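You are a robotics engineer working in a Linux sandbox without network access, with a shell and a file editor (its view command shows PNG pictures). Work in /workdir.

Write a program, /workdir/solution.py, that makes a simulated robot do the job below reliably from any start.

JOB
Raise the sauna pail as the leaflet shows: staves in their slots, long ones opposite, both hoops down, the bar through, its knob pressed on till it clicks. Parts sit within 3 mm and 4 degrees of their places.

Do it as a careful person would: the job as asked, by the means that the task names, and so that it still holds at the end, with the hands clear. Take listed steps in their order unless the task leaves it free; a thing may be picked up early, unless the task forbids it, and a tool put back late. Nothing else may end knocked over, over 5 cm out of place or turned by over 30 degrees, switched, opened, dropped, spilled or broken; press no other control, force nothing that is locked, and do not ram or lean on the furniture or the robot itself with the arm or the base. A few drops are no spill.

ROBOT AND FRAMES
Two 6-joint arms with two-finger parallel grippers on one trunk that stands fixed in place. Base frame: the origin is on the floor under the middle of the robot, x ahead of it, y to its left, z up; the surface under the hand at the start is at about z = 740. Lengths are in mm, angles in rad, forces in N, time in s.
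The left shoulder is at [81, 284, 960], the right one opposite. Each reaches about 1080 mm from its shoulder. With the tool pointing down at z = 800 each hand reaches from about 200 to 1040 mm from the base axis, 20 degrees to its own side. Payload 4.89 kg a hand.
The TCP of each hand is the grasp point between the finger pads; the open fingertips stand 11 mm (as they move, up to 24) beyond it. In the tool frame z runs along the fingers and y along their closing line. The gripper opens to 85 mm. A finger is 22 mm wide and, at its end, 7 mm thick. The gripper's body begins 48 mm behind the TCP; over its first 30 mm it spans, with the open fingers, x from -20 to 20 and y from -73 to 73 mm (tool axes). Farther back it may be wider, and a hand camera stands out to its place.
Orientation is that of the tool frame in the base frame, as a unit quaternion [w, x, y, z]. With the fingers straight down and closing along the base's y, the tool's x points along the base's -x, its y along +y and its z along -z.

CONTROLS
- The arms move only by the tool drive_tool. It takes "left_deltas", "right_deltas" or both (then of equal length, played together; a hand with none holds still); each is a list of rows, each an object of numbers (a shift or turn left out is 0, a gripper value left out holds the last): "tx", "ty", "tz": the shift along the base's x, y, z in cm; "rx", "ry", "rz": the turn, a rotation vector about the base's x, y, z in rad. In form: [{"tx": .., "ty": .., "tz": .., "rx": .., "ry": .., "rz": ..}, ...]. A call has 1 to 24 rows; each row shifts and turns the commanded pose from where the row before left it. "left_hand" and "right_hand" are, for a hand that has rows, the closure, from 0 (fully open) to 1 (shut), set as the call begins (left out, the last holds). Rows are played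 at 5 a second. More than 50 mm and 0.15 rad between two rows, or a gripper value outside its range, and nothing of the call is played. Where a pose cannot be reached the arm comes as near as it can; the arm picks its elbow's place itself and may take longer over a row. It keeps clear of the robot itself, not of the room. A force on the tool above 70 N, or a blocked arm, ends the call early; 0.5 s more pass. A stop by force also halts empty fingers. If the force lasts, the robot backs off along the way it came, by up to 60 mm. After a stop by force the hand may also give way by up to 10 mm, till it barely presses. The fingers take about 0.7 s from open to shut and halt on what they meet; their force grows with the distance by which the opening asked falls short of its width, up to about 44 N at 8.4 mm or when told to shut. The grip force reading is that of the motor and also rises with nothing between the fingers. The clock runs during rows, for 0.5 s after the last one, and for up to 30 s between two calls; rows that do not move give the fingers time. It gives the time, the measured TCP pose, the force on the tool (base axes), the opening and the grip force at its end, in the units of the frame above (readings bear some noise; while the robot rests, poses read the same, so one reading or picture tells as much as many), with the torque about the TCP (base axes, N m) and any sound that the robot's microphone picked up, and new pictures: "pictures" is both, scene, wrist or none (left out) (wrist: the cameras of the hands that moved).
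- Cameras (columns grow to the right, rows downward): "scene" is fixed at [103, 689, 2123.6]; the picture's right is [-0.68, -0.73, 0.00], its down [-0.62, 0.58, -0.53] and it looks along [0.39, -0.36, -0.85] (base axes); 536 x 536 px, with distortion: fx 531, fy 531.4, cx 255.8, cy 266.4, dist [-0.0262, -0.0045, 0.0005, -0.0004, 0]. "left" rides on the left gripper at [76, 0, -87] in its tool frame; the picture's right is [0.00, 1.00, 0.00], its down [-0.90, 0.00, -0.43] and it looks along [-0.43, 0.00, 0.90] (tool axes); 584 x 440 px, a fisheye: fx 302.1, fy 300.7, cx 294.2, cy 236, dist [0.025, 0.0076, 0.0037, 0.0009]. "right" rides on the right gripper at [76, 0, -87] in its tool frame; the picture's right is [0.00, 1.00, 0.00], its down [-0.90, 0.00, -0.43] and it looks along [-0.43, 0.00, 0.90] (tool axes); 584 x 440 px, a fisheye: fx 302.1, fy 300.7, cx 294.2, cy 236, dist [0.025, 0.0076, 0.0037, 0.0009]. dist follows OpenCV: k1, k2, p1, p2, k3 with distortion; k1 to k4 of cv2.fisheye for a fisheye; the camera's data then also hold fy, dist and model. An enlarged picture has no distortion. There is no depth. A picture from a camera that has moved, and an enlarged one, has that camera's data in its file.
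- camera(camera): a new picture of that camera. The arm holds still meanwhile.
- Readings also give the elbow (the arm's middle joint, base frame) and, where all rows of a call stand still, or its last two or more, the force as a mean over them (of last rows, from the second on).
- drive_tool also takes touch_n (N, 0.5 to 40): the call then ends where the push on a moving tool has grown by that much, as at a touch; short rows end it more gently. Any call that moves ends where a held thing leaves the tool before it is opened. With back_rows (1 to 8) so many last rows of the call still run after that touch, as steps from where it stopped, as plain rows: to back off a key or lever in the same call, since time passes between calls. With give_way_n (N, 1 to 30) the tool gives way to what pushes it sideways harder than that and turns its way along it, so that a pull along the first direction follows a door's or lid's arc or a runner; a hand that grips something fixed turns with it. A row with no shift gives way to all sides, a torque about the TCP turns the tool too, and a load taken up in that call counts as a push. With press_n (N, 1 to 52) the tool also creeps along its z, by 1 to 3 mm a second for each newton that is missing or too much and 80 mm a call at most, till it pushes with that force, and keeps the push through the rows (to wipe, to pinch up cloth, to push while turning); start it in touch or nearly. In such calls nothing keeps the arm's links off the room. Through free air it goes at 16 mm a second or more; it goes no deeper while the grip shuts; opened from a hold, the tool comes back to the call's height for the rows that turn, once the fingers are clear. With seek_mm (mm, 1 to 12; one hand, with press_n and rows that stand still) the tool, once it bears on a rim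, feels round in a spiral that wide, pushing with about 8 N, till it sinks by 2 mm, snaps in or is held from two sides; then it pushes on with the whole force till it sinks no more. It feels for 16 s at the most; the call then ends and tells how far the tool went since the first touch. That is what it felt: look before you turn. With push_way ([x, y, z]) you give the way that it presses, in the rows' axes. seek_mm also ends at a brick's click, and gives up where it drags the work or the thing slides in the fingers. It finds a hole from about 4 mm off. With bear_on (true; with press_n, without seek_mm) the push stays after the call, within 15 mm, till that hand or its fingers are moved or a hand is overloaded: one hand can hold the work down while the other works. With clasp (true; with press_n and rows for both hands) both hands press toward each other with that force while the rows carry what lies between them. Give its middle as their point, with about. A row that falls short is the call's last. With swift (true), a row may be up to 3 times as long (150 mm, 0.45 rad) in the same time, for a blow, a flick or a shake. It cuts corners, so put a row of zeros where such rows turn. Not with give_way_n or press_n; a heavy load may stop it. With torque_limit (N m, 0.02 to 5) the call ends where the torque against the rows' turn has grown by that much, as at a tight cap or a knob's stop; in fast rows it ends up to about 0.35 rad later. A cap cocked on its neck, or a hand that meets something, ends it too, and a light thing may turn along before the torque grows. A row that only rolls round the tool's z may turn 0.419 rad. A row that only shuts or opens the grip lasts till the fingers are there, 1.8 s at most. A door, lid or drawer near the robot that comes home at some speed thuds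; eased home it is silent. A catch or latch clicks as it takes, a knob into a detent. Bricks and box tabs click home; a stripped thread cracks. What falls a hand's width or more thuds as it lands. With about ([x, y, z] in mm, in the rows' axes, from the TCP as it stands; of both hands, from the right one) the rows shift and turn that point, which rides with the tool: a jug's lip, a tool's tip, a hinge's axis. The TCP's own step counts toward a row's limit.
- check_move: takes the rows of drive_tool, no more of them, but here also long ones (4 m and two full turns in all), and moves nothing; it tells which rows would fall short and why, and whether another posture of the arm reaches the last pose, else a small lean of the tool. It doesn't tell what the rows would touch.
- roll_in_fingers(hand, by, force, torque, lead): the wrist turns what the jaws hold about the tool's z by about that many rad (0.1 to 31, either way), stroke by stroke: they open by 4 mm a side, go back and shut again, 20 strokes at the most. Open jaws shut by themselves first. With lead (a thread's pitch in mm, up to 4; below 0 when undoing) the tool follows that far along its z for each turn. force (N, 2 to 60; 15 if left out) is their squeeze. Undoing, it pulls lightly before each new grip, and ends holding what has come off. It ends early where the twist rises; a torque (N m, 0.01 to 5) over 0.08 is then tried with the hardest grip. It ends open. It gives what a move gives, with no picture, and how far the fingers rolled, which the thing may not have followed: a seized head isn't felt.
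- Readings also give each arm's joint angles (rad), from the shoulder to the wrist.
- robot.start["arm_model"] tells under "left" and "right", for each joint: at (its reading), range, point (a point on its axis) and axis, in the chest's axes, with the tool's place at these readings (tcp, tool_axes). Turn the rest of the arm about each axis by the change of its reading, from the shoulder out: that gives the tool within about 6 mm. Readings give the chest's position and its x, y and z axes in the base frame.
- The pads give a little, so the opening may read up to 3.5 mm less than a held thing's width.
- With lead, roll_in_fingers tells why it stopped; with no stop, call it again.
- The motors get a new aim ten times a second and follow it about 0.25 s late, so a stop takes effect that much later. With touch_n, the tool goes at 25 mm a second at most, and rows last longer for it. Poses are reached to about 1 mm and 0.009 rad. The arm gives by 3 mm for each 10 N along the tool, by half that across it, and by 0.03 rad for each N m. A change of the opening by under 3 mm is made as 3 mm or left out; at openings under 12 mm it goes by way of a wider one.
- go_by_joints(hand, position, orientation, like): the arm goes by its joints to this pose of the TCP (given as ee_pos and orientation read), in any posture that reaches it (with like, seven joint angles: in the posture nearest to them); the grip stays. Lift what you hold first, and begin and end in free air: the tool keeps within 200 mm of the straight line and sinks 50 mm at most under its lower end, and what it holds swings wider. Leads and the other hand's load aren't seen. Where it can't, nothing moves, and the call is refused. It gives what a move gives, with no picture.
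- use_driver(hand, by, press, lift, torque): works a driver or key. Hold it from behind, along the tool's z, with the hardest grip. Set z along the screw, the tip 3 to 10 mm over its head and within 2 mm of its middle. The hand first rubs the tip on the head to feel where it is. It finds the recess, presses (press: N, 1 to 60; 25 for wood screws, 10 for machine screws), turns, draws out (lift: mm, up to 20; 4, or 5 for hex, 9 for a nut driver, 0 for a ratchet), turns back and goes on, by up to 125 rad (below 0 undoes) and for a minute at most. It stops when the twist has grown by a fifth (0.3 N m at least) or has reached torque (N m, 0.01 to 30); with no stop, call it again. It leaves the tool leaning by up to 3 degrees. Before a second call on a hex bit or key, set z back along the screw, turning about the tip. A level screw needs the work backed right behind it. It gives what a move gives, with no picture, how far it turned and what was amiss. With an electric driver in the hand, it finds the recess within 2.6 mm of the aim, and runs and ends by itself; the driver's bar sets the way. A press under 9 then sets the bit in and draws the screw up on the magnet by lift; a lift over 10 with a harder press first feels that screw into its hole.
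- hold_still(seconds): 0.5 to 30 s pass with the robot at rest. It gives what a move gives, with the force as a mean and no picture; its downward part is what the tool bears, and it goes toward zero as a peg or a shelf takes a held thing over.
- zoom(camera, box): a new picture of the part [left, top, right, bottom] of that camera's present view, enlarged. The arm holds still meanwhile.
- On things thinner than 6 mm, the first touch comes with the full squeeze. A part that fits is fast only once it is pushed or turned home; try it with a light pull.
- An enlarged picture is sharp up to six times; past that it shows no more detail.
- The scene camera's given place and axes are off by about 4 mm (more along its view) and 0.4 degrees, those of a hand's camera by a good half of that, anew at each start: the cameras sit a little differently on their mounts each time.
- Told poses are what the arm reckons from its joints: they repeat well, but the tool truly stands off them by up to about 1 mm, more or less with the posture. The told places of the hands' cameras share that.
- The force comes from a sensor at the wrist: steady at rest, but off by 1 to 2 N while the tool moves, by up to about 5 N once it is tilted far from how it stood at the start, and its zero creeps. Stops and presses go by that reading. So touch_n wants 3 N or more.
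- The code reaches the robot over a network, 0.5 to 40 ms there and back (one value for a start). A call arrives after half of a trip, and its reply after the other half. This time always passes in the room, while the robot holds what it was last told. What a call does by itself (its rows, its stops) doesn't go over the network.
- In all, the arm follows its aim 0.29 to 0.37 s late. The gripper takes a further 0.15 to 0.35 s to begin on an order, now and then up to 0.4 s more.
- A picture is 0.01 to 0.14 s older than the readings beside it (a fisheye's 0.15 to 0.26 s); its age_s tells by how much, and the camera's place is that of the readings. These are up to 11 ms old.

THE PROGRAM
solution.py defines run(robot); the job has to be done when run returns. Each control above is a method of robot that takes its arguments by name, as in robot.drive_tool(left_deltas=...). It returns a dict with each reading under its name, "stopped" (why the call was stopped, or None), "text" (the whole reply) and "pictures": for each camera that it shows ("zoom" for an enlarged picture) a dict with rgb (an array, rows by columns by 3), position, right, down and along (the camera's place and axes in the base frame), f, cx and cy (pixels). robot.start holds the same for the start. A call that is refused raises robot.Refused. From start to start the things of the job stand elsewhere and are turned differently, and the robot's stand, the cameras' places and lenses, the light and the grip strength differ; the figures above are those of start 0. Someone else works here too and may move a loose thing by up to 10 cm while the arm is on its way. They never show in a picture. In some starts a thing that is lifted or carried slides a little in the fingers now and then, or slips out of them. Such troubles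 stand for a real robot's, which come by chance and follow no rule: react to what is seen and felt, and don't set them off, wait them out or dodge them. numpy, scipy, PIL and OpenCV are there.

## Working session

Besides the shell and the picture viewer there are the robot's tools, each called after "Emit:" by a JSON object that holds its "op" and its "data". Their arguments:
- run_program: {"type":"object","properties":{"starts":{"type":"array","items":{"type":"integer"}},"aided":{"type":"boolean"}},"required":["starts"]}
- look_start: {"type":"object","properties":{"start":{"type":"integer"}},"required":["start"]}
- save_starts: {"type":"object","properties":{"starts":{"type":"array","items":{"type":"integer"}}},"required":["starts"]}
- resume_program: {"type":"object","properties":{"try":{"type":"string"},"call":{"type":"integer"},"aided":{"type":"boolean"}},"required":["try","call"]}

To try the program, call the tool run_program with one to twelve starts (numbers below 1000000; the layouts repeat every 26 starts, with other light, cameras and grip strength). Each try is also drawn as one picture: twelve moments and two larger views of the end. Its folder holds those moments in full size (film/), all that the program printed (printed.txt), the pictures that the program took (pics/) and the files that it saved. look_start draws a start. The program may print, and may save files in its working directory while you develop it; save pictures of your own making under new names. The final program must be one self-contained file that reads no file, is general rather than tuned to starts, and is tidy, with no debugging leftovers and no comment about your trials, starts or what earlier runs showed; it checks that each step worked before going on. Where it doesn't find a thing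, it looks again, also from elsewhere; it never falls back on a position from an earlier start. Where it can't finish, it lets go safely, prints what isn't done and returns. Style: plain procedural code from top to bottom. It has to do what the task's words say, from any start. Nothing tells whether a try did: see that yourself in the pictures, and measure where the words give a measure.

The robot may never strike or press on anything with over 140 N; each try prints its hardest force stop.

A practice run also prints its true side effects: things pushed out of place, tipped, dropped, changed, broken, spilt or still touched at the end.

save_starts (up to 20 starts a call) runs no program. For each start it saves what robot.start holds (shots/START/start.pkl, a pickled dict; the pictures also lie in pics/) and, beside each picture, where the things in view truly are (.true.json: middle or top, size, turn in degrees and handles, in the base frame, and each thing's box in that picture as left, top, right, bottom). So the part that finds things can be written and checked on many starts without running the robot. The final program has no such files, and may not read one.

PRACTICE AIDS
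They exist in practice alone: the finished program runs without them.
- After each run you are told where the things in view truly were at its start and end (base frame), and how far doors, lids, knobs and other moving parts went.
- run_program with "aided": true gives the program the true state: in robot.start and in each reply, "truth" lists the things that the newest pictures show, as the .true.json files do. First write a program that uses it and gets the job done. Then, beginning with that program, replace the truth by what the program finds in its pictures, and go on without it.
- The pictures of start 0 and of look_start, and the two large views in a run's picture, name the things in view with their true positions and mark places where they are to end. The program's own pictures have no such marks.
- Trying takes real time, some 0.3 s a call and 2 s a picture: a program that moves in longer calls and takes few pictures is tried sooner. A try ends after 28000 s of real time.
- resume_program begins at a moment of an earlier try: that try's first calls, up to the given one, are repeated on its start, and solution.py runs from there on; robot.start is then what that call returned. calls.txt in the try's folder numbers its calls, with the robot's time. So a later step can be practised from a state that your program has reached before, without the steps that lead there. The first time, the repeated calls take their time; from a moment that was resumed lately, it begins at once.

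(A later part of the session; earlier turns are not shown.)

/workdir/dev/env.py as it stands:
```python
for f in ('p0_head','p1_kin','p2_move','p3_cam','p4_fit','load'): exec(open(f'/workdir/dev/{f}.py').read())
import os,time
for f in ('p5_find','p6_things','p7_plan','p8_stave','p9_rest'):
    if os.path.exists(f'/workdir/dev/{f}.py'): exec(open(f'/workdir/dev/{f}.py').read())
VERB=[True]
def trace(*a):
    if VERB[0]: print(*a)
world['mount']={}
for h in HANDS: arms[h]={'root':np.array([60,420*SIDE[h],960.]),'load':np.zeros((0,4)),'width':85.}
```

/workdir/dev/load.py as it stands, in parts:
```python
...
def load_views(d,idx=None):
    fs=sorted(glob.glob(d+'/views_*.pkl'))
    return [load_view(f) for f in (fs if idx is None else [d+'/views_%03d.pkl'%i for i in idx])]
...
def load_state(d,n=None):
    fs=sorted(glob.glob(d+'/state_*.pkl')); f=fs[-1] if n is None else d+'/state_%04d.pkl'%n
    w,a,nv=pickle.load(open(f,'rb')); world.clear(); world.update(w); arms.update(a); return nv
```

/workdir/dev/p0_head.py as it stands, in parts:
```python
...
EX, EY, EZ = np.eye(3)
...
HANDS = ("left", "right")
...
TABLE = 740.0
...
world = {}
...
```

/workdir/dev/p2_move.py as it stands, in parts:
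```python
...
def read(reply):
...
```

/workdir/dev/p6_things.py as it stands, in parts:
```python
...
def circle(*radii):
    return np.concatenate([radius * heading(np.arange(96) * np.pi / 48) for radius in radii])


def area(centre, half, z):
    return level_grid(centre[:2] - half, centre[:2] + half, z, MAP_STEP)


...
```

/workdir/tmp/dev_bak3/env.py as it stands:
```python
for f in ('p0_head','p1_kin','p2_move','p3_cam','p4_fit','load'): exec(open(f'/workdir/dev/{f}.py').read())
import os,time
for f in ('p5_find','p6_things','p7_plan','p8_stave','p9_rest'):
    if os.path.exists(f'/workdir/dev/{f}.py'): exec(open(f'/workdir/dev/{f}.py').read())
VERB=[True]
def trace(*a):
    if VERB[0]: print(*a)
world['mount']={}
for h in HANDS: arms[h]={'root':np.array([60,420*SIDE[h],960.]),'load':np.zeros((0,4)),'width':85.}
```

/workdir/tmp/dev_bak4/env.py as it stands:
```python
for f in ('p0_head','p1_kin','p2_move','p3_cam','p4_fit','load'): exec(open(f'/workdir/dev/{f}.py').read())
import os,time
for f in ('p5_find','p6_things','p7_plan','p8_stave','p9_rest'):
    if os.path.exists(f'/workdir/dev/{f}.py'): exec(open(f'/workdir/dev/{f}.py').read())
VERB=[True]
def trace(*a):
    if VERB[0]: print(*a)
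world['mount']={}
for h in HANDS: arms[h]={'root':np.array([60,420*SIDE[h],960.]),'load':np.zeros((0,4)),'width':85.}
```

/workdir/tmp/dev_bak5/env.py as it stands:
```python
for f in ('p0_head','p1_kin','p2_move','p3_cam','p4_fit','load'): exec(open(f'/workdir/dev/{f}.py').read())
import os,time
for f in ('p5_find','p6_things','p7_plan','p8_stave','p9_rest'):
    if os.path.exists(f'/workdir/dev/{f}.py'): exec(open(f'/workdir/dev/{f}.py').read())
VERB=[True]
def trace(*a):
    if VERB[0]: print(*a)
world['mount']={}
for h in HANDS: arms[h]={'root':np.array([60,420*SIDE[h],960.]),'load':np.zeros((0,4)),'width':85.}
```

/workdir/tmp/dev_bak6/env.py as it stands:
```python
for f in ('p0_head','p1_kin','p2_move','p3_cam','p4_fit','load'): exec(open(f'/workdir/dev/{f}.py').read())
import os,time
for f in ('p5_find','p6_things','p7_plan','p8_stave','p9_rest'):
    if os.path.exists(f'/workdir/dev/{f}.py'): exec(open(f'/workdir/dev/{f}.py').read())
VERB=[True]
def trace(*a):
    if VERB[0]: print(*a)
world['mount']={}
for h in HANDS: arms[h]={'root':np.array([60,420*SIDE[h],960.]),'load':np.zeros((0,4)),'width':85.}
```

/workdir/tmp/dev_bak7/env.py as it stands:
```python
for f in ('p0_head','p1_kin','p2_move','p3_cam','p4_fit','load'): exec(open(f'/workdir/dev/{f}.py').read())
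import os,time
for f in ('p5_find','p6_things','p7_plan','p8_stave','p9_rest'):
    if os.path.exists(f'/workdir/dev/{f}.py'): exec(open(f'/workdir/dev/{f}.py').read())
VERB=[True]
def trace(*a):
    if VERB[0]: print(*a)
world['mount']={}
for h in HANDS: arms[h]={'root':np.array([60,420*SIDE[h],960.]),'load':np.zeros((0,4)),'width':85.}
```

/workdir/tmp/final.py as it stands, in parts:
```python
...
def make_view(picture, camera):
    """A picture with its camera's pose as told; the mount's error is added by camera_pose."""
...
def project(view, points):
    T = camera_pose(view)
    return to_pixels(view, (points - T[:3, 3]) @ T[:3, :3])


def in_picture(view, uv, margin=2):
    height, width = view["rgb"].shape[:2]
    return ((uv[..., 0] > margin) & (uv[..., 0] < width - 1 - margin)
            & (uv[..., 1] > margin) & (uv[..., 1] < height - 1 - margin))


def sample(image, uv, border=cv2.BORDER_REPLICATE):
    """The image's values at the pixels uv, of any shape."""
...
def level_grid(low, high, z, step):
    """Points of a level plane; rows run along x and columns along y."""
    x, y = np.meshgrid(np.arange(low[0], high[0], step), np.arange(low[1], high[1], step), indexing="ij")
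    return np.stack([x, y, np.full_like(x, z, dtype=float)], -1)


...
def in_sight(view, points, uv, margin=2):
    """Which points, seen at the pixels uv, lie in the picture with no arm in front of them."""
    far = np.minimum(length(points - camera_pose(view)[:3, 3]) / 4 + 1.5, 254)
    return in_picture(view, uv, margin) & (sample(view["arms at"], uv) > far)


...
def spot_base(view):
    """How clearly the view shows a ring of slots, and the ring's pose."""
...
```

```bash
cd /workdir; sed -n 1,14p dev/p8_stave.py; sed -n 60,135p dev/p8_stave.py; sed -n 655,690p dev/p8_stave.py; cat dev/p0_head.py | sed -n 60,116p; ls runs/031_start109/pics | head -20; ls runs/028_start86/pics | head; for d in runs/0{18,20,24,25,26,28,29,31,33}*; do echo -n "$d:$(ls $d/views_*.pkl 2>/dev/null| wc -l)/$(ls $d/pics 2>/dev/null | wc -l) "; done
```

```text
# ---------------------------------------------------------------- looking
class Trouble(Exception):
    """A step didn't go as planned."""


def move(robot, goals, widths=None, still=1):
    arrived = all(T is not None for T in goals.values()) and travel(robot, goals, widths, still)
    for hand in goals:
        if arms[hand]["held"]:
            require_hold(hand)
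    if not arrived:
        raise Trouble("the arms found no way")


        ] if len(world["placed"]) < SLOTS else []
    world["staves"], world["fresh"] = [], []
    for stave in sorted(found, key=lambda stave: -stave["grade"]):
        if not any(clash(other, stave) for other in world["staves"]):
            world["staves"].append(stave)
    trace("survey", len(world["staves"]), "views", views[0]["n"], [(s["kind"][0], *stave_centre(s).round().tolist(), round(float(s["grade"]), 2)) for s in world["staves"]])  #DEV
    for name in MODELS:
        if name not in world["fitted"]:
            guesses = level_guesses(name, views, world["base"][:3, 3] + 60 * EX, np.array([360, 680]))
            grade, T = find_thing(name, views, guesses)
            if grade > 0.5:
                world["things"][name] = T


def look_at(robot, hand, centre, radius, height=260.0):
    """Three views, from different sides, of what lies within the radius round centre."""
    back, views = unit((arms[hand]["root"] - centre) * [1, 1, 0]), []
    for angle in (1.9, 0.0, -1.9):
        eye = centre + 0.38 * height * rotation(angle * EZ) @ back + height * EZ
        T = look_pose(hand, centre, eye)
        if T is not None and travel(robot, {hand: T}, {hand: OPEN}, still=2):
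            views.append(take_view(robot, hand, around(centre, radius)))
    if len(views) < 2:
        raise Trouble("no place to look from")
    if holder() is None and easel_moved(views):
        trace("easel moved", views[0]["n"])  #DEV
        find_easel([view for _, _, some in survey(robot) for view in some])
    return views


def look_for_staves(robot, hand, centre, radius=125.0):
    """Brings the list of loose staves up to date round centre, and marks those just seen well."""
    centre = np.append(centre[:2], TABLE + 15)
    views = look_at(robot, hand, centre, radius, max(260, 1.9 * radius))

    def shown(stave):
        return np.mean([in_picture(view, project(view, stave_core(stave))).mean() for view in views])

    seen = [stave for stave in find_staves(views, centre, radius) if shown(stave) > 0.8]
    kept = [stave for stave in world["staves"] if shown(stave) < 0.9 and not any(clash(other, stave) for other in seen)]
    world["staves"] = seen + kept
    world["fresh"] = [stave for stave in seen
                      if stave["grade"] > 0.7 or length((stave_centre(stave) - centre)[:2]) < 45]
    trace("look", hand, centre[:2], "views", views[0]["n"], "left", len(world["staves"]), [(s["kind"][0], *stave_centre(s).round().tolist(), round(float(s["grade"]), 2)) for s in seen])  #DEV


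def pail_view(robot, hand, points):
    """A view of points at the pail; they and the view's camera are in the pail's frame."""
    view = take_view(robot, hand, apply(world["bases"][hand], points))
    view["told"] = invert(world["bases"][hand]) @ view["told"]
    return view


def view_pail(robot, points, eyes):
    """Views of points at the pail from eyes, given as hand and place from the points' middle."""
    target, views = (points.min(0) + points.max(0)) / 2, []
    for hand, eye in eyes:
        base, other = world["bases"][hand], OTHER[hand]
        other_q = posture(other)[None] if arms[other]["engaged"] else None
        T = look_pose(hand, apply(base, target), apply(base, target + eye), other_q=other_q)
        if T is not None and travel(robot, {hand: T}, {hand: OPEN}, still=2):
            views.append(pail_view(robot, hand, points))
    if len(views) < 2:
        raise Trouble("no place to look at the pail from")
    return views


def spot_turn(views):
    """Grade and pose, in the pail's frame as it was, of the base with the staves that stand in it."""
    model = joined([(STANDING[world["placed"][slot]] if slot in world["placed"] else SLOT, slot_frame(slot))
                    for slot in range(SLOTS)])
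    model["pivot"], spread = np.zeros(3), (0.2, 0.2, 0.2, 0.001, 0.001, 0.03)
    fits = [fit_model(model, turned(0.04 * k * EZ), views, (2.5, 1.5, 1.0), 0, spread) for k in range(-5, 6)]
    T, grade = max(fits, key=lambda fit: fit[1])
    trace("base views", views[0]["n"], round(grade, 2), T[:3, 3], "deg", round(np.degrees(T[1, 0]), 2), np.array([g for _, g in fits]))  #DEV
    return grade, T


def get_ready(robot):
    """Finds the base, learns how the cameras sit and surveys the bench."""
    world.update({"mount": {}, "bases": {}, "layer": 130.0, "surveys": 0, "troubles": 0, "heard": "",
                  "fixed": [], "bumps": [], "staves": [], "failed": [], "dragged": [], "doubts": [], "parked": [],
                  "placed": {}, "things": {}, "fitted": [], "base in doubt": False,
                  "at pail": None, "pressed at": 0.0, "from above": False, "presses": 0})
    for hand in HANDS:
        arms[hand] = {"lens": make_view(robot.start["pictures"][hand], hand),
                      "root": np.array(robot.start["arm_model"][hand]["point"][0]) + robot.start["chest position"]}
        forget_load(hand)
    read(robot.start)
    for hand in HANDS:
        arms[hand]["aim"] = arms[hand]["pose"]
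    world["base"] = max((spot_base(arms[hand]["lens"]) for hand in HANDS), key=lambda found: found[0])[1]
    world["sheet"] = pose_of(world["base"][:3, 3] + [180, 0, -BASE_HEIGHT])
    world["easel"] = [box(world["sheet"], (0, -330, 0), (270, 330, 264))]
    for hand in HANDS:
        calibrate(robot, hand)
    world["base"] = pose_of(sum(world["bases"].values())[:3, 3] / 2, world["bases"]["left"][:3, :3])
    take_stock(robot)
    if "bar" in world["things"]:
        T = world["things"]["bar"]
        rest = pose_of(apply(T, 91 * EZ) * [1, 1, 0] + TABLE * EZ, axes_from(EZ, T[:3, 2]))
        forks = [box(rest, (-17, y - 9, 0), (17, y + 9, 24)) for y in (-58, 58)]
        world["fixed"] += [box(rest, (-17, -68, 0), (17, 68, 9))] + forks
        world["staves"] = [stave for stave in world["staves"] if has_room(stave)]
    world["layer"] = 45.0

def pose_of(p, R=None):
    p = np.asarray(p, float)
    R = np.eye(3) if R is None else R
    T = np.zeros(np.broadcast_shapes(p.shape[:-1], R.shape[:-2]) + (4, 4))
    T[..., :3, :3], T[..., :3, 3], T[..., 3, 3] = R, p, 1
    return T


def axes_from(z, y):
    """The rotation with this z axis whose y axis is nearest to y."""
    z, y = np.broadcast_arrays(unit(z), np.asarray(y, float))
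    y = unit(y - z * (y * z).sum(-1, keepdims=True))
    return np.stack([np.cross(y, z), y, z], -1)


def rotation(vector):
    vector = np.asarray(vector, float)
    return Rotation.from_rotvec(vector.reshape(-1, 3)).as_matrix().reshape(vector.shape[:-1] + (3, 3))


def turn_between(A, B):
    """Rotation vector, in base axes, that takes pose A to pose B."""
    R = B[..., :3, :3] @ np.swapaxes(A[..., :3, :3], -1, -2)
    return Rotation.from_matrix(R.reshape(-1, 3, 3)).as_rotvec().reshape(R.shape[:-2] + (3,))


def turned(vector, about=(0, 0, 0)):
    R = rotation(vector)
    return pose_of(np.asarray(about, float) - R @ np.asarray(about, float), R)


def shift(x=0.0, y=0.0, z=0.0):
    return pose_of(np.stack(np.broadcast_arrays(x, y, z), -1))


def invert(T):
    R = np.swapaxes(T[..., :3, :3], -1, -2)
    return pose_of(-(R @ T[..., :3, 3:])[..., 0], R)


def apply(T, points):
    points = np.asarray(points, float)
    if points.ndim == 1:
        return T[..., :3, :3] @ points + T[..., :3, 3]
    return points @ np.swapaxes(T[..., :3, :3], -1, -2) + T[..., None, :3, 3]


def length(v):
    return np.linalg.norm(v, axis=-1)


def grid(*values):
    """All combinations of the values, one flat array for each argument."""
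    return [a.ravel() for a in np.meshgrid(*[np.asarray(v, float) for v in values], indexing="ij")]


000_left.json
000_left.png
000_right.json
000_right.png
000_scene.json
000_scene.png
002_zoom.json
002_zoom.png
006_zoom.json
006_zoom.png
009_zoom.json
009_zoom.png
011_zoom.json
011_zoom.png
014_zoom.json
014_zoom.png
016_zoom.json
016_zoom.png
020_zoom.json
020_zoom.png
000_left.json
000_left.png
000_right.json
000_right.png
000_scene.json
000_scene.png
004_zoom.json
004_zoom.png
006_zoom.json
006_zoom.png
runs/018_start26:310/626 runs/018_start27:306/618 runs/018_start29:281/568 runs/018_start30:52/110 runs/018_start31:387/780 runs/018_start32:270/546 runs/018_start33:102/210 runs/018_start34:280/566 runs/018_start36:348/702 runs/018_start37:161/328 runs/020_start38:265/536 runs/020_start39:295/596 runs/020_start40:285/576 runs/020_start41:315/636 runs/020_start42:283/572 runs/020_start43:778/1562 runs/020_start44:345/696 runs/020_start45:270/546 runs/020_start46:285/576 runs/020_start47:283/572 runs/020_start48:292/590 runs/020_start49:1670/3346 runs/024_start50:214/434 runs/024_start51:322/650 runs/024_start52:244/494 runs/024_start53:388/782 runs/024_start54:200/406 runs/024_start55:326/658 runs/024_start56:386/778 runs/024_start57:318/642 runs/024_start58:384/774 runs/024_start59:198/402 runs/024_start60:279/564 runs/024_start61:295/596 runs/025_start62:264/534 runs/025_start63:268/542 runs/025_start64:1599/3204 runs/025_start65:286/578 runs/025_start66:281/568 runs/025_start67:272/550 runs/025_start68:316/638 runs/025_start69:299/604 runs/025_start70:305/616 runs/025_start71:271/548 runs/025_start72:309/624 runs/025_start73:260/526 runs/026_start74:335/676 runs/026_start75:266/538 runs/026_start76:854/1714 runs/026_start77:308/622 runs/026_start78:301/608 runs/026_start79:336/678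 runs/026_start80:266/538 runs/026_start81:274/554 runs/026_start82:310/626 runs/026_start83:280/566 runs/026_start84:296/598 runs/026_start85:306/618 runs/028_start86:0/598 runs/028_start87:0/630 runs/028_start88:0/576 runs/028_start89:0/610 runs/028_start90:0/606 runs/028_start91:0/544 runs/028_start92:0/610 runs/028_start93:0/600 runs/028_start94:0/748 runs/028_start95:0/582 runs/028_start96:0/586 runs/028_start97:0/602 runs/029_start100:270/546 runs/029_start101:293/592 runs/029_start102:277/560 runs/029_start103:304/614 runs/029_start104:275/556 runs/029_start105:315/636 runs/029_start106:271/548 runs/029_start107:299/604 runs/029_start108:305/616 runs/029_start92:283/572 runs/029_start98:273/552 runs/029_start99:282/570 runs/031_start109:0/570 runs/031_start110:0/606 runs/031_start111:0/608 runs/031_start112:0/2148 runs/031_start113:0/588 runs/031_start114:0/570 runs/031_start115:0/574 runs/031_start116:0/548 runs/031_start117:0/716 runs/031_start118:0/540 runs/031_start119:0/622 runs/031_start120:0/560 runs/033_start112:295/596 runs/033_start121:296/598 runs/033_start122:1031/2068 runs/033_start123:270/546 runs/033_start124:298/602 runs/033_start125:295/596 runs/033_start126:268/542 runs/033_start127:270/546 runs/033_start128:279/564 runs/033_start129:294/594 runs/033_start130:266/538 runs/033_start131:284/574 
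```

```bash
cd /workdir; cat > tmp/cast.py <<'E'
exec(open('/workdir/dev/env.py').read())
out={}
for d in sorted(glob.glob('/workdir/runs/0[23][0-9]_start*')):
    if len(glob.glob(d+'/views_*.pkl'))<40 or not glob.glob(d+'/state_*.pkl') or d.split('/')[-1][:3] not in('020','024','025','026','029','033'): continue
    f=sorted(glob.glob(d+'/state_*.pkl'))[0]; load_state(d,int(f[-8:-4]))
    V=load_views(d,range(1,37)); b=world['base'][:3,3]; s=int(d.split('start')[1]); row=[]
    for h in HANDS:
        C=[v for v in V[:12] if v['camera']==h]; S=[v for v in V[12:] if v['camera']==h]
        P=b+circle(10,25,40,55)
        wood=np.array([np.median(sample(v['rgb'],project(v,P)),0) for v in C])
        Q=area(b+90*EX,np.array([200,560]),TABLE).reshape(-1,3)[::7]
        def mat(v):
            uv=project(v,Q); c=sample(v['rgb'],uv)[in_sight(v,Q,uv)].astype(float)
            c=c[(np.log((c[:,0]+15)/(c[:,1]+15))<0.12)&(c[:,1]<170)&(c[:,1]>35)]
            return np.median(c,0) if len(c)>30 else np.full(3,np.nan)
        m=np.array([mat(v) for v in S]); mc=np.array([mat(v) for v in C])
        row.append((np.median(wood,0),np.nanmedian(m,0),np.nanmedian(mc,0),np.nanstd(np.log(m[:,0]/m[:,1])),np.nanstd(np.log(m[:,2]/m[:,1]))))
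    out[s]=row
    print(s,' | '.join('%s w%s m%s r/g %.2f b/g %.2f (cal %.2f %.2f) sd %.2f'%(h[0],r[0].round().astype(int),r[1].round().astype(int),r[1][0]/r[1][1],r[1][2]/r[1][1],r[2][0]/r[2][1],r[2][2]/r[2][1],r[3]) for h,r in zip(HANDS,row)),flush=True)
pickle.dump(out,open('/workdir/tmp/cast.pkl','wb'))
E
python3 tmp/cast.py 2>&1 | tail -80
```

```text
38 l w[194 136  76] m[59 74 64] r/g 0.80 b/g 0.87 (cal 0.80 0.87) sd 0.01 | r w[193 119  64] m[59 64 54] r/g 0.91 b/g 0.83 (cal 0.92 0.82) sd 0.01
39 l w[181 121  61] m[58 70 56] r/g 0.83 b/g 0.79 (cal 0.83 0.79) sd 0.01 | r w[198 134  68] m[62 74 60] r/g 0.84 b/g 0.81 (cal 0.84 0.81) sd 0.02
40 l w[194 127  72] m[60 70 62] r/g 0.86 b/g 0.88 (cal 0.85 0.88) sd 0.00 | r w[199 131  74] m[62 72 64] r/g 0.85 b/g 0.89 (cal 0.86 0.89) sd 0.01
41 l w[194 126  65] m[58 66 54] r/g 0.88 b/g 0.81 (cal 0.88 0.82) sd 0.01 | r w[180 117  59] m[55 62 49] r/g 0.89 b/g 0.80 (cal 0.87 0.79) sd 0.01
42 l w[212 140  75] m[69 80 67] r/g 0.86 b/g 0.83 (cal 0.88 0.81) sd 0.01 | r w[186 125  68] m[56 66 55] r/g 0.85 b/g 0.83 (cal 0.85 0.85) sd 0.01
43 l w[224 150  86] m[72 86 76] r/g 0.84 b/g 0.88 (cal 0.86 0.87) sd 0.01 | r w[210 141  81] m[65 76 66] r/g 0.86 b/g 0.87 (cal 0.86 0.87) sd 0.01
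44 l w[198 134  74] m[62 74 63] r/g 0.84 b/g 0.86 (cal 0.85 0.86) sd 0.01 | r w[185 128  72] m[62 76 66] r/g 0.81 b/g 0.86 (cal 0.81 0.86) sd 0.01
45 l w[180 124  66] m[53 66 54] r/g 0.81 b/g 0.82 (cal 0.82 0.82) sd 0.00 | r w[190 130  71] m[56 68 58] r/g 0.82 b/g 0.85 (cal 0.84 0.84) sd 0.02
46 l w[208 141  78] m[61 74 64] r/g 0.82 b/g 0.87 (cal 0.85 0.86) sd 0.01 | r w[200 140  80] m[62 77 69] r/g 0.80 b/g 0.90 (cal 0.81 0.89) sd 0.02
47 l w[214 140  78] m[72 84 71] r/g 0.86 b/g 0.85 (cal 0.87 0.85) sd 0.01 | r w[230 157  91] m[74 87 77] r/g 0.85 b/g 0.89 (cal 0.84 0.88) sd 0.01
48 l w[188 128  71] m[56 69 60] r/g 0.82 b/g 0.86 (cal 0.84 0.87) sd 0.01 | r w[197 136  76] m[58 70 61] r/g 0.83 b/g 0.87 (cal 0.83 0.86) sd 0.01
49 l w[255 191 118] m[ 92 114 104] r/g 0.81 b/g 0.90 (cal 0.82 0.90) sd 0.01 | r w[255 226 138] m[ 97 117 106] r/g 0.83 b/g 0.91 (cal 0.84 0.90) sd 0.02
50 l w[213 133  68] m[64 70 56] r/g 0.91 b/g 0.80 (cal 0.92 0.80) sd 0.01 | r w[198 130  67] m[59 66 53] r/g 0.89 b/g 0.80 (cal 0.88 0.81) sd 0.02
51 l w[212 138  74] m[64 74 60] r/g 0.87 b/g 0.81 (cal 0.87 0.82) sd 0.01 | r w[203 132  72] m[65 73 62] r/g 0.89 b/g 0.84 (cal 0.87 0.85) sd 0.02
52 l w[240 157  90] m[83 93 82] r/g 0.89 b/g 0.88 (cal 0.89 0.88) sd 0.01 | r w[231 154  85] m[76 86 73] r/g 0.88 b/g 0.84 (cal 0.88 0.84) sd 0.01
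53 l w[252 170  94] m[79 94 79] r/g 0.84 b/g 0.84 (cal 0.85 0.83) sd 0.00 | r w[242 157  84] m[80 91 74] r/g 0.88 b/g 0.81 (cal 0.89 0.81) sd 0.01
54 l w[195 133  74] m[60 74 64] r/g 0.82 b/g 0.87 (cal 0.82 0.86) sd 0.01 | r w[206 137  76] m[64 76 66] r/g 0.84 b/g 0.87 (cal 0.85 0.87) sd 0.01
55 l w[208 132  68] m[70 78 63] r/g 0.89 b/g 0.81 (cal 0.90 0.81) sd 0.01 | r w[216 140  74] m[73 85 70] r/g 0.86 b/g 0.83 (cal 0.86 0.83) sd 0.01
56 l w[208 149  85] m[66 84 76] r/g 0.78 b/g 0.89 (cal 0.79 0.88) sd 0.01 | r w[189 133  78] m[61 76 70] r/g 0.80 b/g 0.91 (cal 0.79 0.92) sd 0.01
57 l w[230 163  96] m[80 99 88] r/g 0.81 b/g 0.89 (cal 0.82 0.88) sd 0.01 | r w[232 166  99] m[77 96 86] r/g 0.80 b/g 0.90 (cal 0.81 0.91) sd 0.02
58 l w[182 120  63] m[60 72 59] r/g 0.83 b/g 0.82 (cal 0.83 0.82) sd 0.01 | r w[174 116  62] m[58 72 61] r/g 0.81 b/g 0.84 (cal 0.82 0.84) sd 0.02
59 l w[184 132  78] m[60 78 72] r/g 0.76 b/g 0.92 (cal 0.77 0.92) sd 0.01 | r w[156 109  64] m[49 63 58] r/g 0.78 b/g 0.92 (cal 0.78 0.91) sd 0.01
60 l w[200 136  72] m[61 74 61] r/g 0.82 b/g 0.82 (cal 0.83 0.82) sd 0.01 | r w[204 132  67] m[60 68 54] r/g 0.89 b/g 0.79 (cal 0.90 0.78) sd 0.01
61 l w[212 148  90] m[65 80 73] r/g 0.81 b/g 0.91 (cal 0.82 0.91) sd 0.01 | r w[252 164  97] m[80 88 78] r/g 0.90 b/g 0.88 (cal 0.89 0.88) sd 0.02
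62 l w[205 149  90] m[66 86 80] r/g 0.77 b/g 0.94 (cal 0.79 0.93) sd 0.00 | r w[202 136  78] m[65 77 68] r/g 0.84 b/g 0.88 (cal 0.85 0.88) sd 0.01
63 l w[174 111  55] m[54 64 50] r/g 0.86 b/g 0.79 (cal 0.87 0.79) sd 0.01 | r w[192 128  66] m[58 68 56] r/g 0.84 b/g 0.81 (cal 0.84 0.80) sd 0.01
64 l w[239 155  82] m[71 81 66] r/g 0.88 b/g 0.81 (cal 0.88 0.82) sd 0.00 | r w[188 129  70] m[58 70 60] r/g 0.83 b/g 0.85 (cal 0.82 0.84) sd 0.01
65 l w[211 135  71] m[69 78 64] r/g 0.88 b/g 0.82 (cal 0.88 0.82) sd 0.01 | r w[204 135  74] m[61 71 60] r/g 0.86 b/g 0.85 (cal 0.85 0.83) sd 0.02
66 l w[218 155  92] m[72 88 80] r/g 0.81 b/g 0.90 (cal 0.81 0.90) sd 0.01 | r w[238 168 102] m[82 98 89] r/g 0.83 b/g 0.91 (cal 0.84 0.91) sd 0.01
67 l w[193 125  63] m[58 66 52] r/g 0.86 b/g 0.78 (cal 0.87 0.80) sd 0.01 | r w[205 133  68] m[59 66 54] r/g 0.89 b/g 0.81 (cal 0.89 0.80) sd 0.01
68 l w[196 130  69] m[64 76 63] r/g 0.84 b/g 0.82 (cal 0.85 0.83) sd 0.01 | r w[206 136  74] m[66 78 66] r/g 0.85 b/g 0.84 (cal 0.86 0.84) sd 0.01
69 l w[214 140  72] m[69 81 66] r/g 0.85 b/g 0.81 (cal 0.86 0.81) sd 0.01 | r w[206 139  74] m[63 75 62] r/g 0.84 b/g 0.83 (cal 0.84 0.82) sd 0.01
70 l w[189 119  62] m[62 68 56] r/g 0.90 b/g 0.82 (cal 0.90 0.83) sd 0.01 | r w[184 120  65] m[60 70 59] r/g 0.87 b/g 0.85 (cal 0.87 0.84) sd 0.01
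71 l w[214 144  78] m[70 82 68] r/g 0.85 b/g 0.83 (cal 0.87 0.82) sd 0.01 | r w[241 166  91] m[72 87 73] r/g 0.83 b/g 0.84 (cal 0.86 0.82) sd 0.02
72 l w[224 154  83] m[66 80 66] r/g 0.81 b/g 0.83 (cal 0.83 0.84) sd 0.01 | r w[195 134  73] m[64 79 67] r/g 0.82 b/g 0.85 (cal 0.81 0.85) sd 0.01
73 l w[205 138  76] m[66 80 68] r/g 0.83 b/g 0.86 (cal 0.85 0.86) sd 0.01 | r w[198 134  74] m[63 76 66] r/g 0.83 b/g 0.88 (cal 0.83 0.87) sd 0.01
74 l w[216 154  92] m[66 84 75] r/g 0.78 b/g 0.89 (cal 0.81 0.90) sd 0.01 | r w[212 153  94] m[64 82 76] r/g 0.79 b/g 0.93 (cal 0.79 0.92) sd 0.01
75 l w[216 144  76] m[66 78 64] r/g 0.85 b/g 0.83 (cal 0.86 0.82) sd 0.01 | r w[204 140  78] m[62 74 64] r/g 0.84 b/g 0.85 (cal 0.84 0.83) sd 0.02
76 l w[211 141  78] m[63 76 64] r/g 0.83 b/g 0.85 (cal 0.86 0.86) sd 0.02 | r w[218 147  82] m[65 77 66] r/g 0.84 b/g 0.86 (cal 0.85 0.86) sd 0.01
77 l w[214 145  76] m[66 80 66] r/g 0.83 b/g 0.82 (cal 0.85 0.81) sd 0.01 | r w[213 141  72] m[66 78 63] r/g 0.85 b/g 0.81 (cal 0.87 0.81) sd 0.02
78 l w[208 148  89] m[68 86 79] r/g 0.78 b/g 0.92 (cal 0.78 0.91) sd 0.01 | r w[204 147  90] m[61 78 73] r/g 0.78 b/g 0.94 (cal 0.77 0.93) sd 0.01
79 l w[182 126  70] m[49 62 50] r/g 0.80 b/g 0.80 (cal 0.80 0.87) sd 0.02 | r w[185 138  81] m[46 64 55] r/g 0.72 b/g 0.85 (cal 0.73 0.92) sd 0.04
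80 l w[199 131  70] m[62 74 60] r/g 0.84 b/g 0.82 (cal 0.86 0.83) sd 0.01 | r w[208 142  80] m[66 78 67] r/g 0.84 b/g 0.85 (cal 0.83 0.85) sd 0.01
81 l w[218 148  85] m[70 83 73] r/g 0.84 b/g 0.88 (cal 0.85 0.87) sd 0.01 | r w[219 150  89] m[72 86 78] r/g 0.85 b/g 0.91 (cal 0.83 0.91) sd 0.01
82 l w[171 111  56] m[56 66 54] r/g 0.85 b/g 0.81 (cal 0.85 0.81) sd 0.01 | r w[186 122  63] m[60 72 59] r/g 0.85 b/g 0.83 (cal 0.85 0.83) sd 0.01
83 l w[190 128  71] m[64 77 68] r/g 0.82 b/g 0.88 (cal 0.83 0.87) sd 0.01 | r w[202 139  79] m[64 79 69] r/g 0.82 b/g 0.87 (cal 0.81 0.88) sd 0.01
84 l w[198 136  73] m[60 75 63] r/g 0.81 b/g 0.84 (cal 0.82 0.83) sd 0.01 | r w[210 143  78] m[66 80 67] r/g 0.82 b/g 0.84 (cal 0.83 0.84) sd 0.02
85 l w[214 140  73] m[70 82 67] r/g 0.86 b/g 0.82 (cal 0.87 0.81) sd 0.01 | r w[194 123  62] m[66 74 60] r/g 0.88 b/g 0.81 (cal 0.89 0.82) sd 0.02
100 l w[205 138  74] m[64 77 64] r/g 0.84 b/g 0.82 (cal 0.85 0.81) sd 0.01 | r w[229 149  76] m[68 78 62] r/g 0.88 b/g 0.80 (cal 0.89 0.80) sd 0.01
101 l w[232 155  78] m[72 83 64] r/g 0.87 b/g 0.77 (cal 0.88 0.78) sd 0.01 | r w[226 163  90] m[72 90 76] r/g 0.80 b/g 0.84 (cal 0.80 0.83) sd 0.02
102 l w[224 154  87] m[71 85 72] r/g 0.84 b/g 0.85 (cal 0.85 0.85) sd 0.01 | r w[238 166  92] m[74 88 74] r/g 0.83 b/g 0.83 (cal 0.84 0.82) sd 0.01
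103 l w[188 132  76] m[58 74 66] r/g 0.79 b/g 0.90 (cal 0.79 0.89) sd 0.01 | r w[197 143  86] m[60 77 70] r/g 0.77 b/g 0.91 (cal 0.77 0.92) sd 0.01
104 l w[212 142  74] m[68 80 65] r/g 0.85 b/g 0.82 (cal 0.86 0.81) sd 0.01 | r w[206 136  72] m[64 75 61] r/g 0.85 b/g 0.81 (cal 0.85 0.83) sd 0.01
105 l w[195 132  76] m[60 74 66] r/g 0.82 b/g 0.90 (cal 0.82 0.90) sd 0.01 | r w[190 134  82] m[60 76 72] r/g 0.78 b/g 0.95 (cal 0.78 0.95) sd 0.02
106 l w[216 155  90] m[72 90 80] r/g 0.80 b/g 0.88 (cal 0.80 0.88) sd 0.01 | r w[227 164  96] m[72 90 80] r/g 0.79 b/g 0.88 (cal 0.79 0.88) sd 0.01
107 l w[203 143  78] m[64 80 68] r/g 0.80 b/g 0.84 (cal 0.81 0.84) sd 0.01 | r w[200 132  72] m[68 78 66] r/g 0.88 b/g 0.85 (cal 0.86 0.84) sd 0.01
108 l w[216 144  80] m[70 84 73] r/g 0.84 b/g 0.87 (cal 0.85 0.86) sd 0.01 | r w[200 131  74] m[63 72 64] r/g 0.87 b/g 0.88 (cal 0.85 0.87) sd 0.01
92 l w[197 131  72] m[64 76 64] r/g 0.85 b/g 0.85 (cal 0.84 0.86) sd 0.01 | r w[189 126  70] m[58 69 60] r/g 0.84 b/g 0.86 (cal 0.83 0.85) sd 0.01
98 l w[202 141  84] m[64 80 74] r/g 0.80 b/g 0.91 (cal 0.81 0.91) sd 0.01 | r w[212 139  80] m[66 74 66] r/g 0.89 b/g 0.89 (cal 0.87 0.88) sd 0.02
99 l w[230 160  92] m[74 91 80] r/g 0.82 b/g 0.88 (cal 0.82 0.87) sd 0.01 | r w[210 141  82] m[68 79 69] r/g 0.85 b/g 0.87 (cal 0.85 0.87) sd 0.01
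112 l w[253 174 101] m[81 95 83] r/g 0.85 b/g 0.87 (cal 0.86 0.86) sd 0.01 | r w[235 160  92] m[72 82 70] r/g 0.88 b/g 0.85 (cal 0.86 0.86) sd 0.01
121 l w[222 144  80] m[73 84 73] r/g 0.87 b/g 0.87 (cal 0.87 0.87) sd 0.01 | r w[188 123  66] m[58 67 56] r/g 0.87 b/g 0.84 (cal 0.87 0.83) sd 0.01
122 l w[221 144  75] m[74 84 66] r/g 0.89 b/g 0.80 (cal 0.90 0.79) sd 0.01 | r w[252 148  72] m[82 82 60] r/g 0.99 b/g 0.73 (cal 1.01 0.73) sd 0.02
123 l w[196 132  72] m[60 70 59] r/g 0.84 b/g 0.84 (cal 0.85 0.83) sd 0.01 | r w[190 130  73] m[58 69 60] r/g 0.83 b/g 0.88 (cal 0.83 0.86) sd 0.02
124 l w[206 140  74] m[62 74 58] r/g 0.85 b/g 0.80 (cal 0.85 0.79) sd 0.01 | r w[232 152  79] m[77 87 70] r/g 0.88 b/g 0.80 (cal 0.89 0.80) sd 0.01
125 l w[220 157  96] m[71 90 83] r/g 0.78 b/g 0.92 (cal 0.80 0.92) sd 0.01 | r w[222 162 102] m[70 90 86] r/g 0.77 b/g 0.95 (cal 0.77 0.95) sd 0.01
126 l w[250 176 102] m[82 98 84] r/g 0.84 b/g 0.86 (cal 0.86 0.84) sd 0.01 | r w[254 182 104] m[80 94 80] r/g 0.86 b/g 0.85 (cal 0.87 0.84) sd 0.01
127 l w[210 144  88] m[68 86 79] r/g 0.78 b/g 0.92 (cal 0.81 0.90) sd 0.01 | r w[218 152  92] m[70 86 78] r/g 0.80 b/g 0.90 (cal 0.82 0.89) sd 0.03
128 l w[212 137  78] m[64 74 64] r/g 0.86 b/g 0.88 (cal 0.87 0.88) sd 0.01 | r w[211 144  83] m[60 73 65] r/g 0.83 b/g 0.89 (cal 0.83 0.88) sd 0.01
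129 l w[186 120  62] m[55 63 52] r/g 0.87 b/g 0.82 (cal 0.86 0.81) sd 0.01 | r w[196 128  68] m[60 68 56] r/g 0.88 b/g 0.82 (cal 0.86 0.82) sd 0.02
130 l w[254 176 101] m[86 96 82] r/g 0.89 b/g 0.84 (cal 0.89 0.84) sd 0.01 | r w[231 145  76] m[77 82 65] r/g 0.94 b/g 0.79 (cal 0.95 0.79) sd 0.01
131 l w[227 155  86] m[72 86 74] r/g 0.84 b/g 0.85 (cal 0.83 0.85) sd 0.01 | r w[220 152  86] m[73 87 76] r/g 0.84 b/g 0.87 (cal 0.85 0.87) sd 0.01
```

```bash
cd /workdir; cat > tmp/cast2.py <<'E'
exec(open('/workdir/dev/env.py').read())
out=pickle.load(open('/workdir/tmp/cast.pkl','rb'))
D=[]
def pic(d,h):
    p=json.load(open(f'{d}/pics/000_{h}.json')); p['rgb']=cv2.imread(f'{d}/pics/000_{h}.png')[:,:,::-1].copy(); return p
for d in sorted(glob.glob('/workdir/runs/0[23][0-9]_start*')):
    s=int(d.split('start')[1])
    if d.split('/')[-1][:3] not in('020','024','025','026','028','029','031','033'): continue
    V={h:make_view(pic(d,h),h) for h in HANDS}
    b=max((spot_base(V[h]) for h in HANDS), key=lambda f:f[0])[1][:3,3]
    line=''
    for k,h in enumerate(HANDS):
        v=V[h]
        uv=project(v,level_grid(b[:2]-[220,560],b[:2]+[160,560],TABLE,10).reshape(-1,3))
        c=sample(cv2.blur(v['rgb'],(5,5)),uv[in_picture(v,uv)]).astype(float)+1
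        r=c[:,0]/c[:,1]
        m=np.median(c[r<np.median(r)],0)-1
        share=(np.abs(np.log(r/(m[0]/m[1])))<0.1).mean()
        ref=out[s][k][1] if s in out else m*np.nan
        D.append((s,*m,share,len(c),*(m/ref),m[0]/m[1]-ref[0]/ref[1],m[2]/m[1]-ref[2]/ref[1],m[0]/m[1],m[2]/m[1]))
D=np.array(D); print(np.nanmean(D,0)); print(np.nanstd(D,0)); print(np.nanmin(D,0)); print(np.nanmax(D,0))
print(D[np.argsort(-np.nan_to_num(np.abs(D[:,9])+np.abs(D[:,10])))[:8]]); print(D[D[:,0]==122]); print(D[D[:,0]==49]); print(D[D[:,0]==79])
E
python3 tmp/cast2.py; cat runs/033_start122/pics/000_left.json
```

```text
[  84.86   81.28   96.91   83.49    0.45 3382.67    1.25    1.25    1.26   -0.      0.01    0.84    0.86]
[ 27.    12.11  14.02  14.23   0.03 389.09   0.09   0.09   0.1    0.01   0.01   0.03   0.04]
[  38.     60.     70.     54.      0.37 2054.      1.05    1.02    1.03   -0.03   -0.01    0.73    0.71]
[ 131.    146.    174.5   158.      0.52 4214.      1.51    1.5     1.62    0.02    0.07    1.      0.96]
[[  79.     70.     86.     75.      0.4  3247.      1.43    1.4     1.52    0.02    0.07    0.81    0.87]
 [  79.     70.     96.     89.      0.49 3674.      1.51    1.49    1.62    0.01    0.07    0.73    0.93]
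 [  51.     86.     97.     81.      0.44 3528.      1.33    1.3     1.34    0.02    0.02    0.89    0.84]
 [  41.     73.     84.     68.      0.47 3080.      1.33    1.37    1.39   -0.03    0.01    0.87    0.81]
 [ 124.     86.    103.     84.      0.47 3279.      1.38    1.4     1.44   -0.02    0.02    0.83    0.82]
 [  70.     67.     77.     64.      0.47 3115.      1.09    1.12    1.13   -0.03    0.01    0.87    0.83]
 [ 112.     94.    109.     95.      0.4  3892.      1.31    1.34    1.37   -0.01    0.02    0.86    0.87]
 [ 112.     94.    109.     95.      0.4  3892.      1.31    1.34    1.37   -0.01    0.02    0.86    0.87]]
[[ 122.     92.    104.     85.      0.47 3037.      1.24    1.25    1.28   -0.      0.02    0.88    0.82]
 [ 122.    117.    117.     88.      0.5  3373.      1.44    1.43    1.47    0.01    0.02    1.      0.75]]
[[  49.    111.    136.    124.      0.46 3390.      1.2     1.19    1.2     0.01    0.01    0.82    0.91]
 [  49.    146.    174.5   158.      0.46 3285.      1.51    1.49    1.49    0.01   -0.      0.84    0.91]]
[[  79.     70.     86.     75.      0.4  3247.      1.43    1.4     1.52    0.02    0.07    0.81    0.87]
 [  79.     70.     96.     89.      0.49 3674.      1.51    1.49    1.62    0.01    0.07    0.73    0.93]]
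{"position": [611.8, 294.8, 1134.0], "right": [0.0011, 1.0, -0.0004], "down": [0.9023, -0.0008, 0.4312], "along": [0.4312, -0.0009, -0.9023], "f": 302.1, "cx": 294.2, "cy": 236.0, "fy": 300.7, "dist": [0.025, 0.0076, 0.0037, 0.0009], "model": "fisheye", "age_s": 0.196}
```

```bash
cd /workdir; cat dev/ed.py; sed -n 1,58p dev/p0_head.py; cat dev/p_dev.py; cat dev/final.py; cat dev/resume_head.py dev/e9.py
```

```text
import re
def sub(f,a,b,n=1):
    s=open('/workdir/dev/'+f).read()
    assert s.count(a)>=1,(f,a[:60])
    assert n==0 or s.count(a)==n,(f,a[:60],s.count(a))
    open('/workdir/dev/'+f,'w').write(s.replace(a,b))
def func(f,name,new):
    s=open('/workdir/dev/'+f).read()
    m=re.search(r'^def '+name+r'\(.*?(?=^\S|\Z)',s.split('\0')[0][0:],re.S|re.M) if False else None
    i=s.index('\ndef '+name+'(')+1 if not s.startswith('def '+name+'(') else 0
    m=re.compile(r'\n\n\n(?=\S)').search(s,i)
    j=m.start() if m else len(s.rstrip('\n'))
    open('/workdir/dev/'+f,'w').write(s[:i]+new.strip('\n')+s[j:])
"""Raise the sauna pail: staves into the base, both hoops down, the bar through, the knob on.

Lengths are in mm, angles in rad. Poses are 4 x 4 matrices in the robot's base frame.
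"""
import contextlib
import itertools

import cv2
import numpy as np
from scipy.ndimage import gaussian_filter
from scipy.spatial import ConvexHull
from scipy.spatial.transform import Rotation

cv2.setNumThreads(1)

EX, EY, EZ = np.eye(3)
ATTITUDES = Rotation.random(2500, random_state=0).as_matrix()
HANDS = ("left", "right")
SIDE = {"left": 1.0, "right": -1.0}
OTHER = {"left": "right", "right": "left"}

# ---------------------------------------------------------------- sizes of the parts
TABLE = 740.0
BASE_HEIGHT, BASE_RADIUS, RACK_HEIGHT, SHEET_HALF = 24.0, 98.0, 22.0, 210.0
SLOTS, SLOT_RADIUS, SLOT_LENGTH, SLOT_WIDTH = 16, 84.0, 20.6, 8.6
PITCH = 2 * np.pi / SLOTS
# A stave's frame lies in its shoulder: x points out of the pail and z up the stave.
TENON, STEP, TOP = 14.0, 73.0, {"short": 109.0, "long": 179.0}
LOWER_RADIUS, UPPER_RADIUS, HOLE_HEIGHT, HOLE_RADIUS = 91.0, 88.0, 153.5, 8.2
LONG_SLOTS = (4, 12)
# The long staves come first; then each side is filled from both of them towards its middle.
SLOT_ORDER = [("long", ([4], [12])),
              ("short", ([3, 2, 1, 0], [13, 14, 15, 0])),
              ("short", ([5, 6, 7, 8], [11, 10, 9, 8]))]
# A hoop's frame lies in the middle of its foot. Sizes are inner radius, outer radius and height.
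HOOP_SIZES = {"wide": (91.8, 95.8, 25.0), "narrow": (88.6, 92.5, 15.0)}
HOOP_SEATS = {"wide": 0.0, "narrow": STEP}
# The bar's frame lies under its head and z points to its tip; the knob's lies in its mouth and z points inward.
BAR_RADIUS, BAR_LENGTH, HEAD_RADIUS, HEAD_LENGTH = 6.75, 189.0, 13.0, 18.0
KNOB_RADIUS, KNOB_LENGTH, MOUTH_RADIUS = 13.0, 20.0, 7.5
# In their places, the head and the knob stand this far from the pail's axis.
HALF_SPAN = 89.0
FITTERS = {"wide": HANDS, "narrow": HANDS, "bar": ("left",), "knob": ("right",)}
NAMES = {"wide": "wide hoop", "narrow": "narrow hoop", "bar": "bar", "knob": "knob", "pail": "whole pail"}

# What the program knows at present, filled in as it goes.
arms = {}
world = {}


# ---------------------------------------------------------------- geometry
def unit(v):
    v = np.asarray(v, float)
    return v / (np.linalg.norm(v, axis=-1, keepdims=True) + 1e-12)


def heading(angle):
    return np.stack([np.cos(angle), np.sin(angle), np.zeros_like(angle)], -1)
import pickle, time, os
np.set_printoptions(precision=2, suppress=True, linewidth=220)
LOG = open("log.txt", "w"); T0 = time.time(); NV = [0]
def trace(*a):
    print("[%6.1f|%4.0f|%4.0f]" % (world.get("clock", 0), time.time() - T0, time.process_time()), *a, file=LOG, flush=True)
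def trace_reply(reply, paths, ends, options):
    world["calls"] = world.get("calls", 0) + 1
    extra = [l for l in reply["text"].split("\n") if not l.startswith(("left_", "right_", "chest", "clock", "stops so far")) and "allow a turn" not in l]
    if extra and not (len(extra) == 1 and "changed by as much" in extra[0]): trace("   TEXT", [e[:260] for e in extra], {k: v for k, v in options.items()})
def trace_view(view):
    NV[0] += 1; view["n"] = NV[0]; world["calls"] = world.get("calls", 0) + 1
    v = dict(view); v["rgb"] = cv2.imencode(".png", view["rgb"])[1]; v["arms at"] = cv2.imencode(".png", view["arms at"])[1]; v["held"] = {h: arms[h]["held"] for h in HANDS}
    v["arms"] = {h: {k: arms[h][k] for k in ("pose", "width", "q")} for h in HANDS}
    pickle.dump(v, open("views_%03d.pkl" % NV[0], "wb"))
def snapshot():
    pickle.dump((world, {h: {k: v for k, v in arms[h].items()} for h in HANDS}, NV[0]), open("state_%04d.pkl" % world["calls"], "wb"))
# builds the tidy program (no #DEV lines) -> argv[1]
import sys,re,ast
parts='p0_head p1_kin p2_move p3_cam p4_fit p5_find p6_things p7_plan p8_stave p9_rest p10_run'.split()
texts=['\n'.join(l for l in open(f'/workdir/dev/{p}.py').read().split('\n') if not l.rstrip().endswith('#DEV')).strip('\n') for p in parts]
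s='\n\n\n'.join(texts)+'\n'
open(sys.argv[1],'w').write(s)
tree=ast.parse(s)
print(len(s.split('\n')),'lines;', sum(len(l)>120 for l in s.split('\n')),'long')
# unused globals
names=[n.id for n in ast.walk(tree) if isinstance(n,ast.Name) and isinstance(n.ctx,ast.Load)]
for n in tree.body:
    defs=[]
    if isinstance(n,(ast.FunctionDef,ast.ClassDef)): defs=[n.name]
    elif isinstance(n,ast.Assign): defs=[x.id for t in n.targets for x in ast.walk(t) if isinstance(x,ast.Name)]
    elif isinstance(n,(ast.Import,ast.ImportFrom)): defs=[a.asname or a.name for a in n.names]
    for d in defs:
        if d not in names and d!='run': print('unused global',d)
for f in ast.walk(tree):
    if isinstance(f,ast.FunctionDef):
        ld={n.id for n in ast.walk(f) if isinstance(n,ast.Name) and isinstance(n.ctx,ast.Load)}
        st={n.id for n in ast.walk(f) if isinstance(n,ast.Name) and isinstance(n.ctx,ast.Store)}|{a.arg for a in f.args.args}
        for u in st-ld-{'_'}: print('unused local',f.name,u)
import builtins,symtable
glob={d for n in tree.body for d in ([n.name] if isinstance(n,(ast.FunctionDef,ast.ClassDef)) else [a.asname or a.name for a in n.names] if isinstance(n,(ast.Import,ast.ImportFrom)) else [x.id for x in ast.walk(n) if isinstance(x,ast.Name) and isinstance(x.ctx,ast.Store)])}
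def walk(t):
    for sy in t.get_symbols():
        if sy.is_global() and sy.is_referenced() and sy.get_name() not in glob and not hasattr(builtins,sy.get_name()): print('undefined',t.get_name(),sy.get_name())
    for c in t.get_children(): walk(c)
walk(symtable.symtable(s,'x','exec'))
keys=re.findall(r'world\["([a-z ]+)"\]',s)
print(sorted(set(keys)))
def resume_state(robot, path):
    w, a, nv = pickle.load(open(path, "rb")); world.update(w); arms.update(a)
    for hand in HANDS: arms[hand]["aim"] = arms[hand]["aim"]
    read(robot.start)




class Enough(Exception):
    pass


full_run = run
def run(robot):
    import glob, json
    cfg = json.load(open("/workdir/dev/e9.json"))
    for f in sorted(glob.glob("/workdir/runs/%s/state_*.pkl" % cfg.get("dir", "*")))[::-1]:
        w, a, _ = pickle.load(open(f, "rb"))
        if abs(w["clock"] - robot.start["clock"]) < 1 and length(a["left"]["pose"][:3, 3] - robot.start["left_ee_pos"]) < 2: break
    else:
        print("no state"); return
    world.update(w); arms.update(a)
    if "easel" not in world:
        world["easel"] = [b for b in world["fixed"] if abs(b[1][1] - 216) < 1]; world["fixed"] = [b for b in world["fixed"] if abs(b[1][1] - 216) > 1]
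    for k, v in {"bumps": [], "dragged": [], "base in doubt": False}.items(): world.setdefault(k, v)
    read(robot.start)
    exec(cfg.get("code", ""), globals(), {"robot": robot})
    old = next_slot
    def limited():
        if len(world["placed"]) >= len(w0) + cfg.get("slots", 99): raise Enough()
        return old()
    w0 = dict(world["placed"]); globals()["next_slot"] = limited
    globals()["get_ready"] = lambda robot: None
    try:
        if cfg.get("slots", 99): full_run(robot)
    except Enough:
        print("enough")
```

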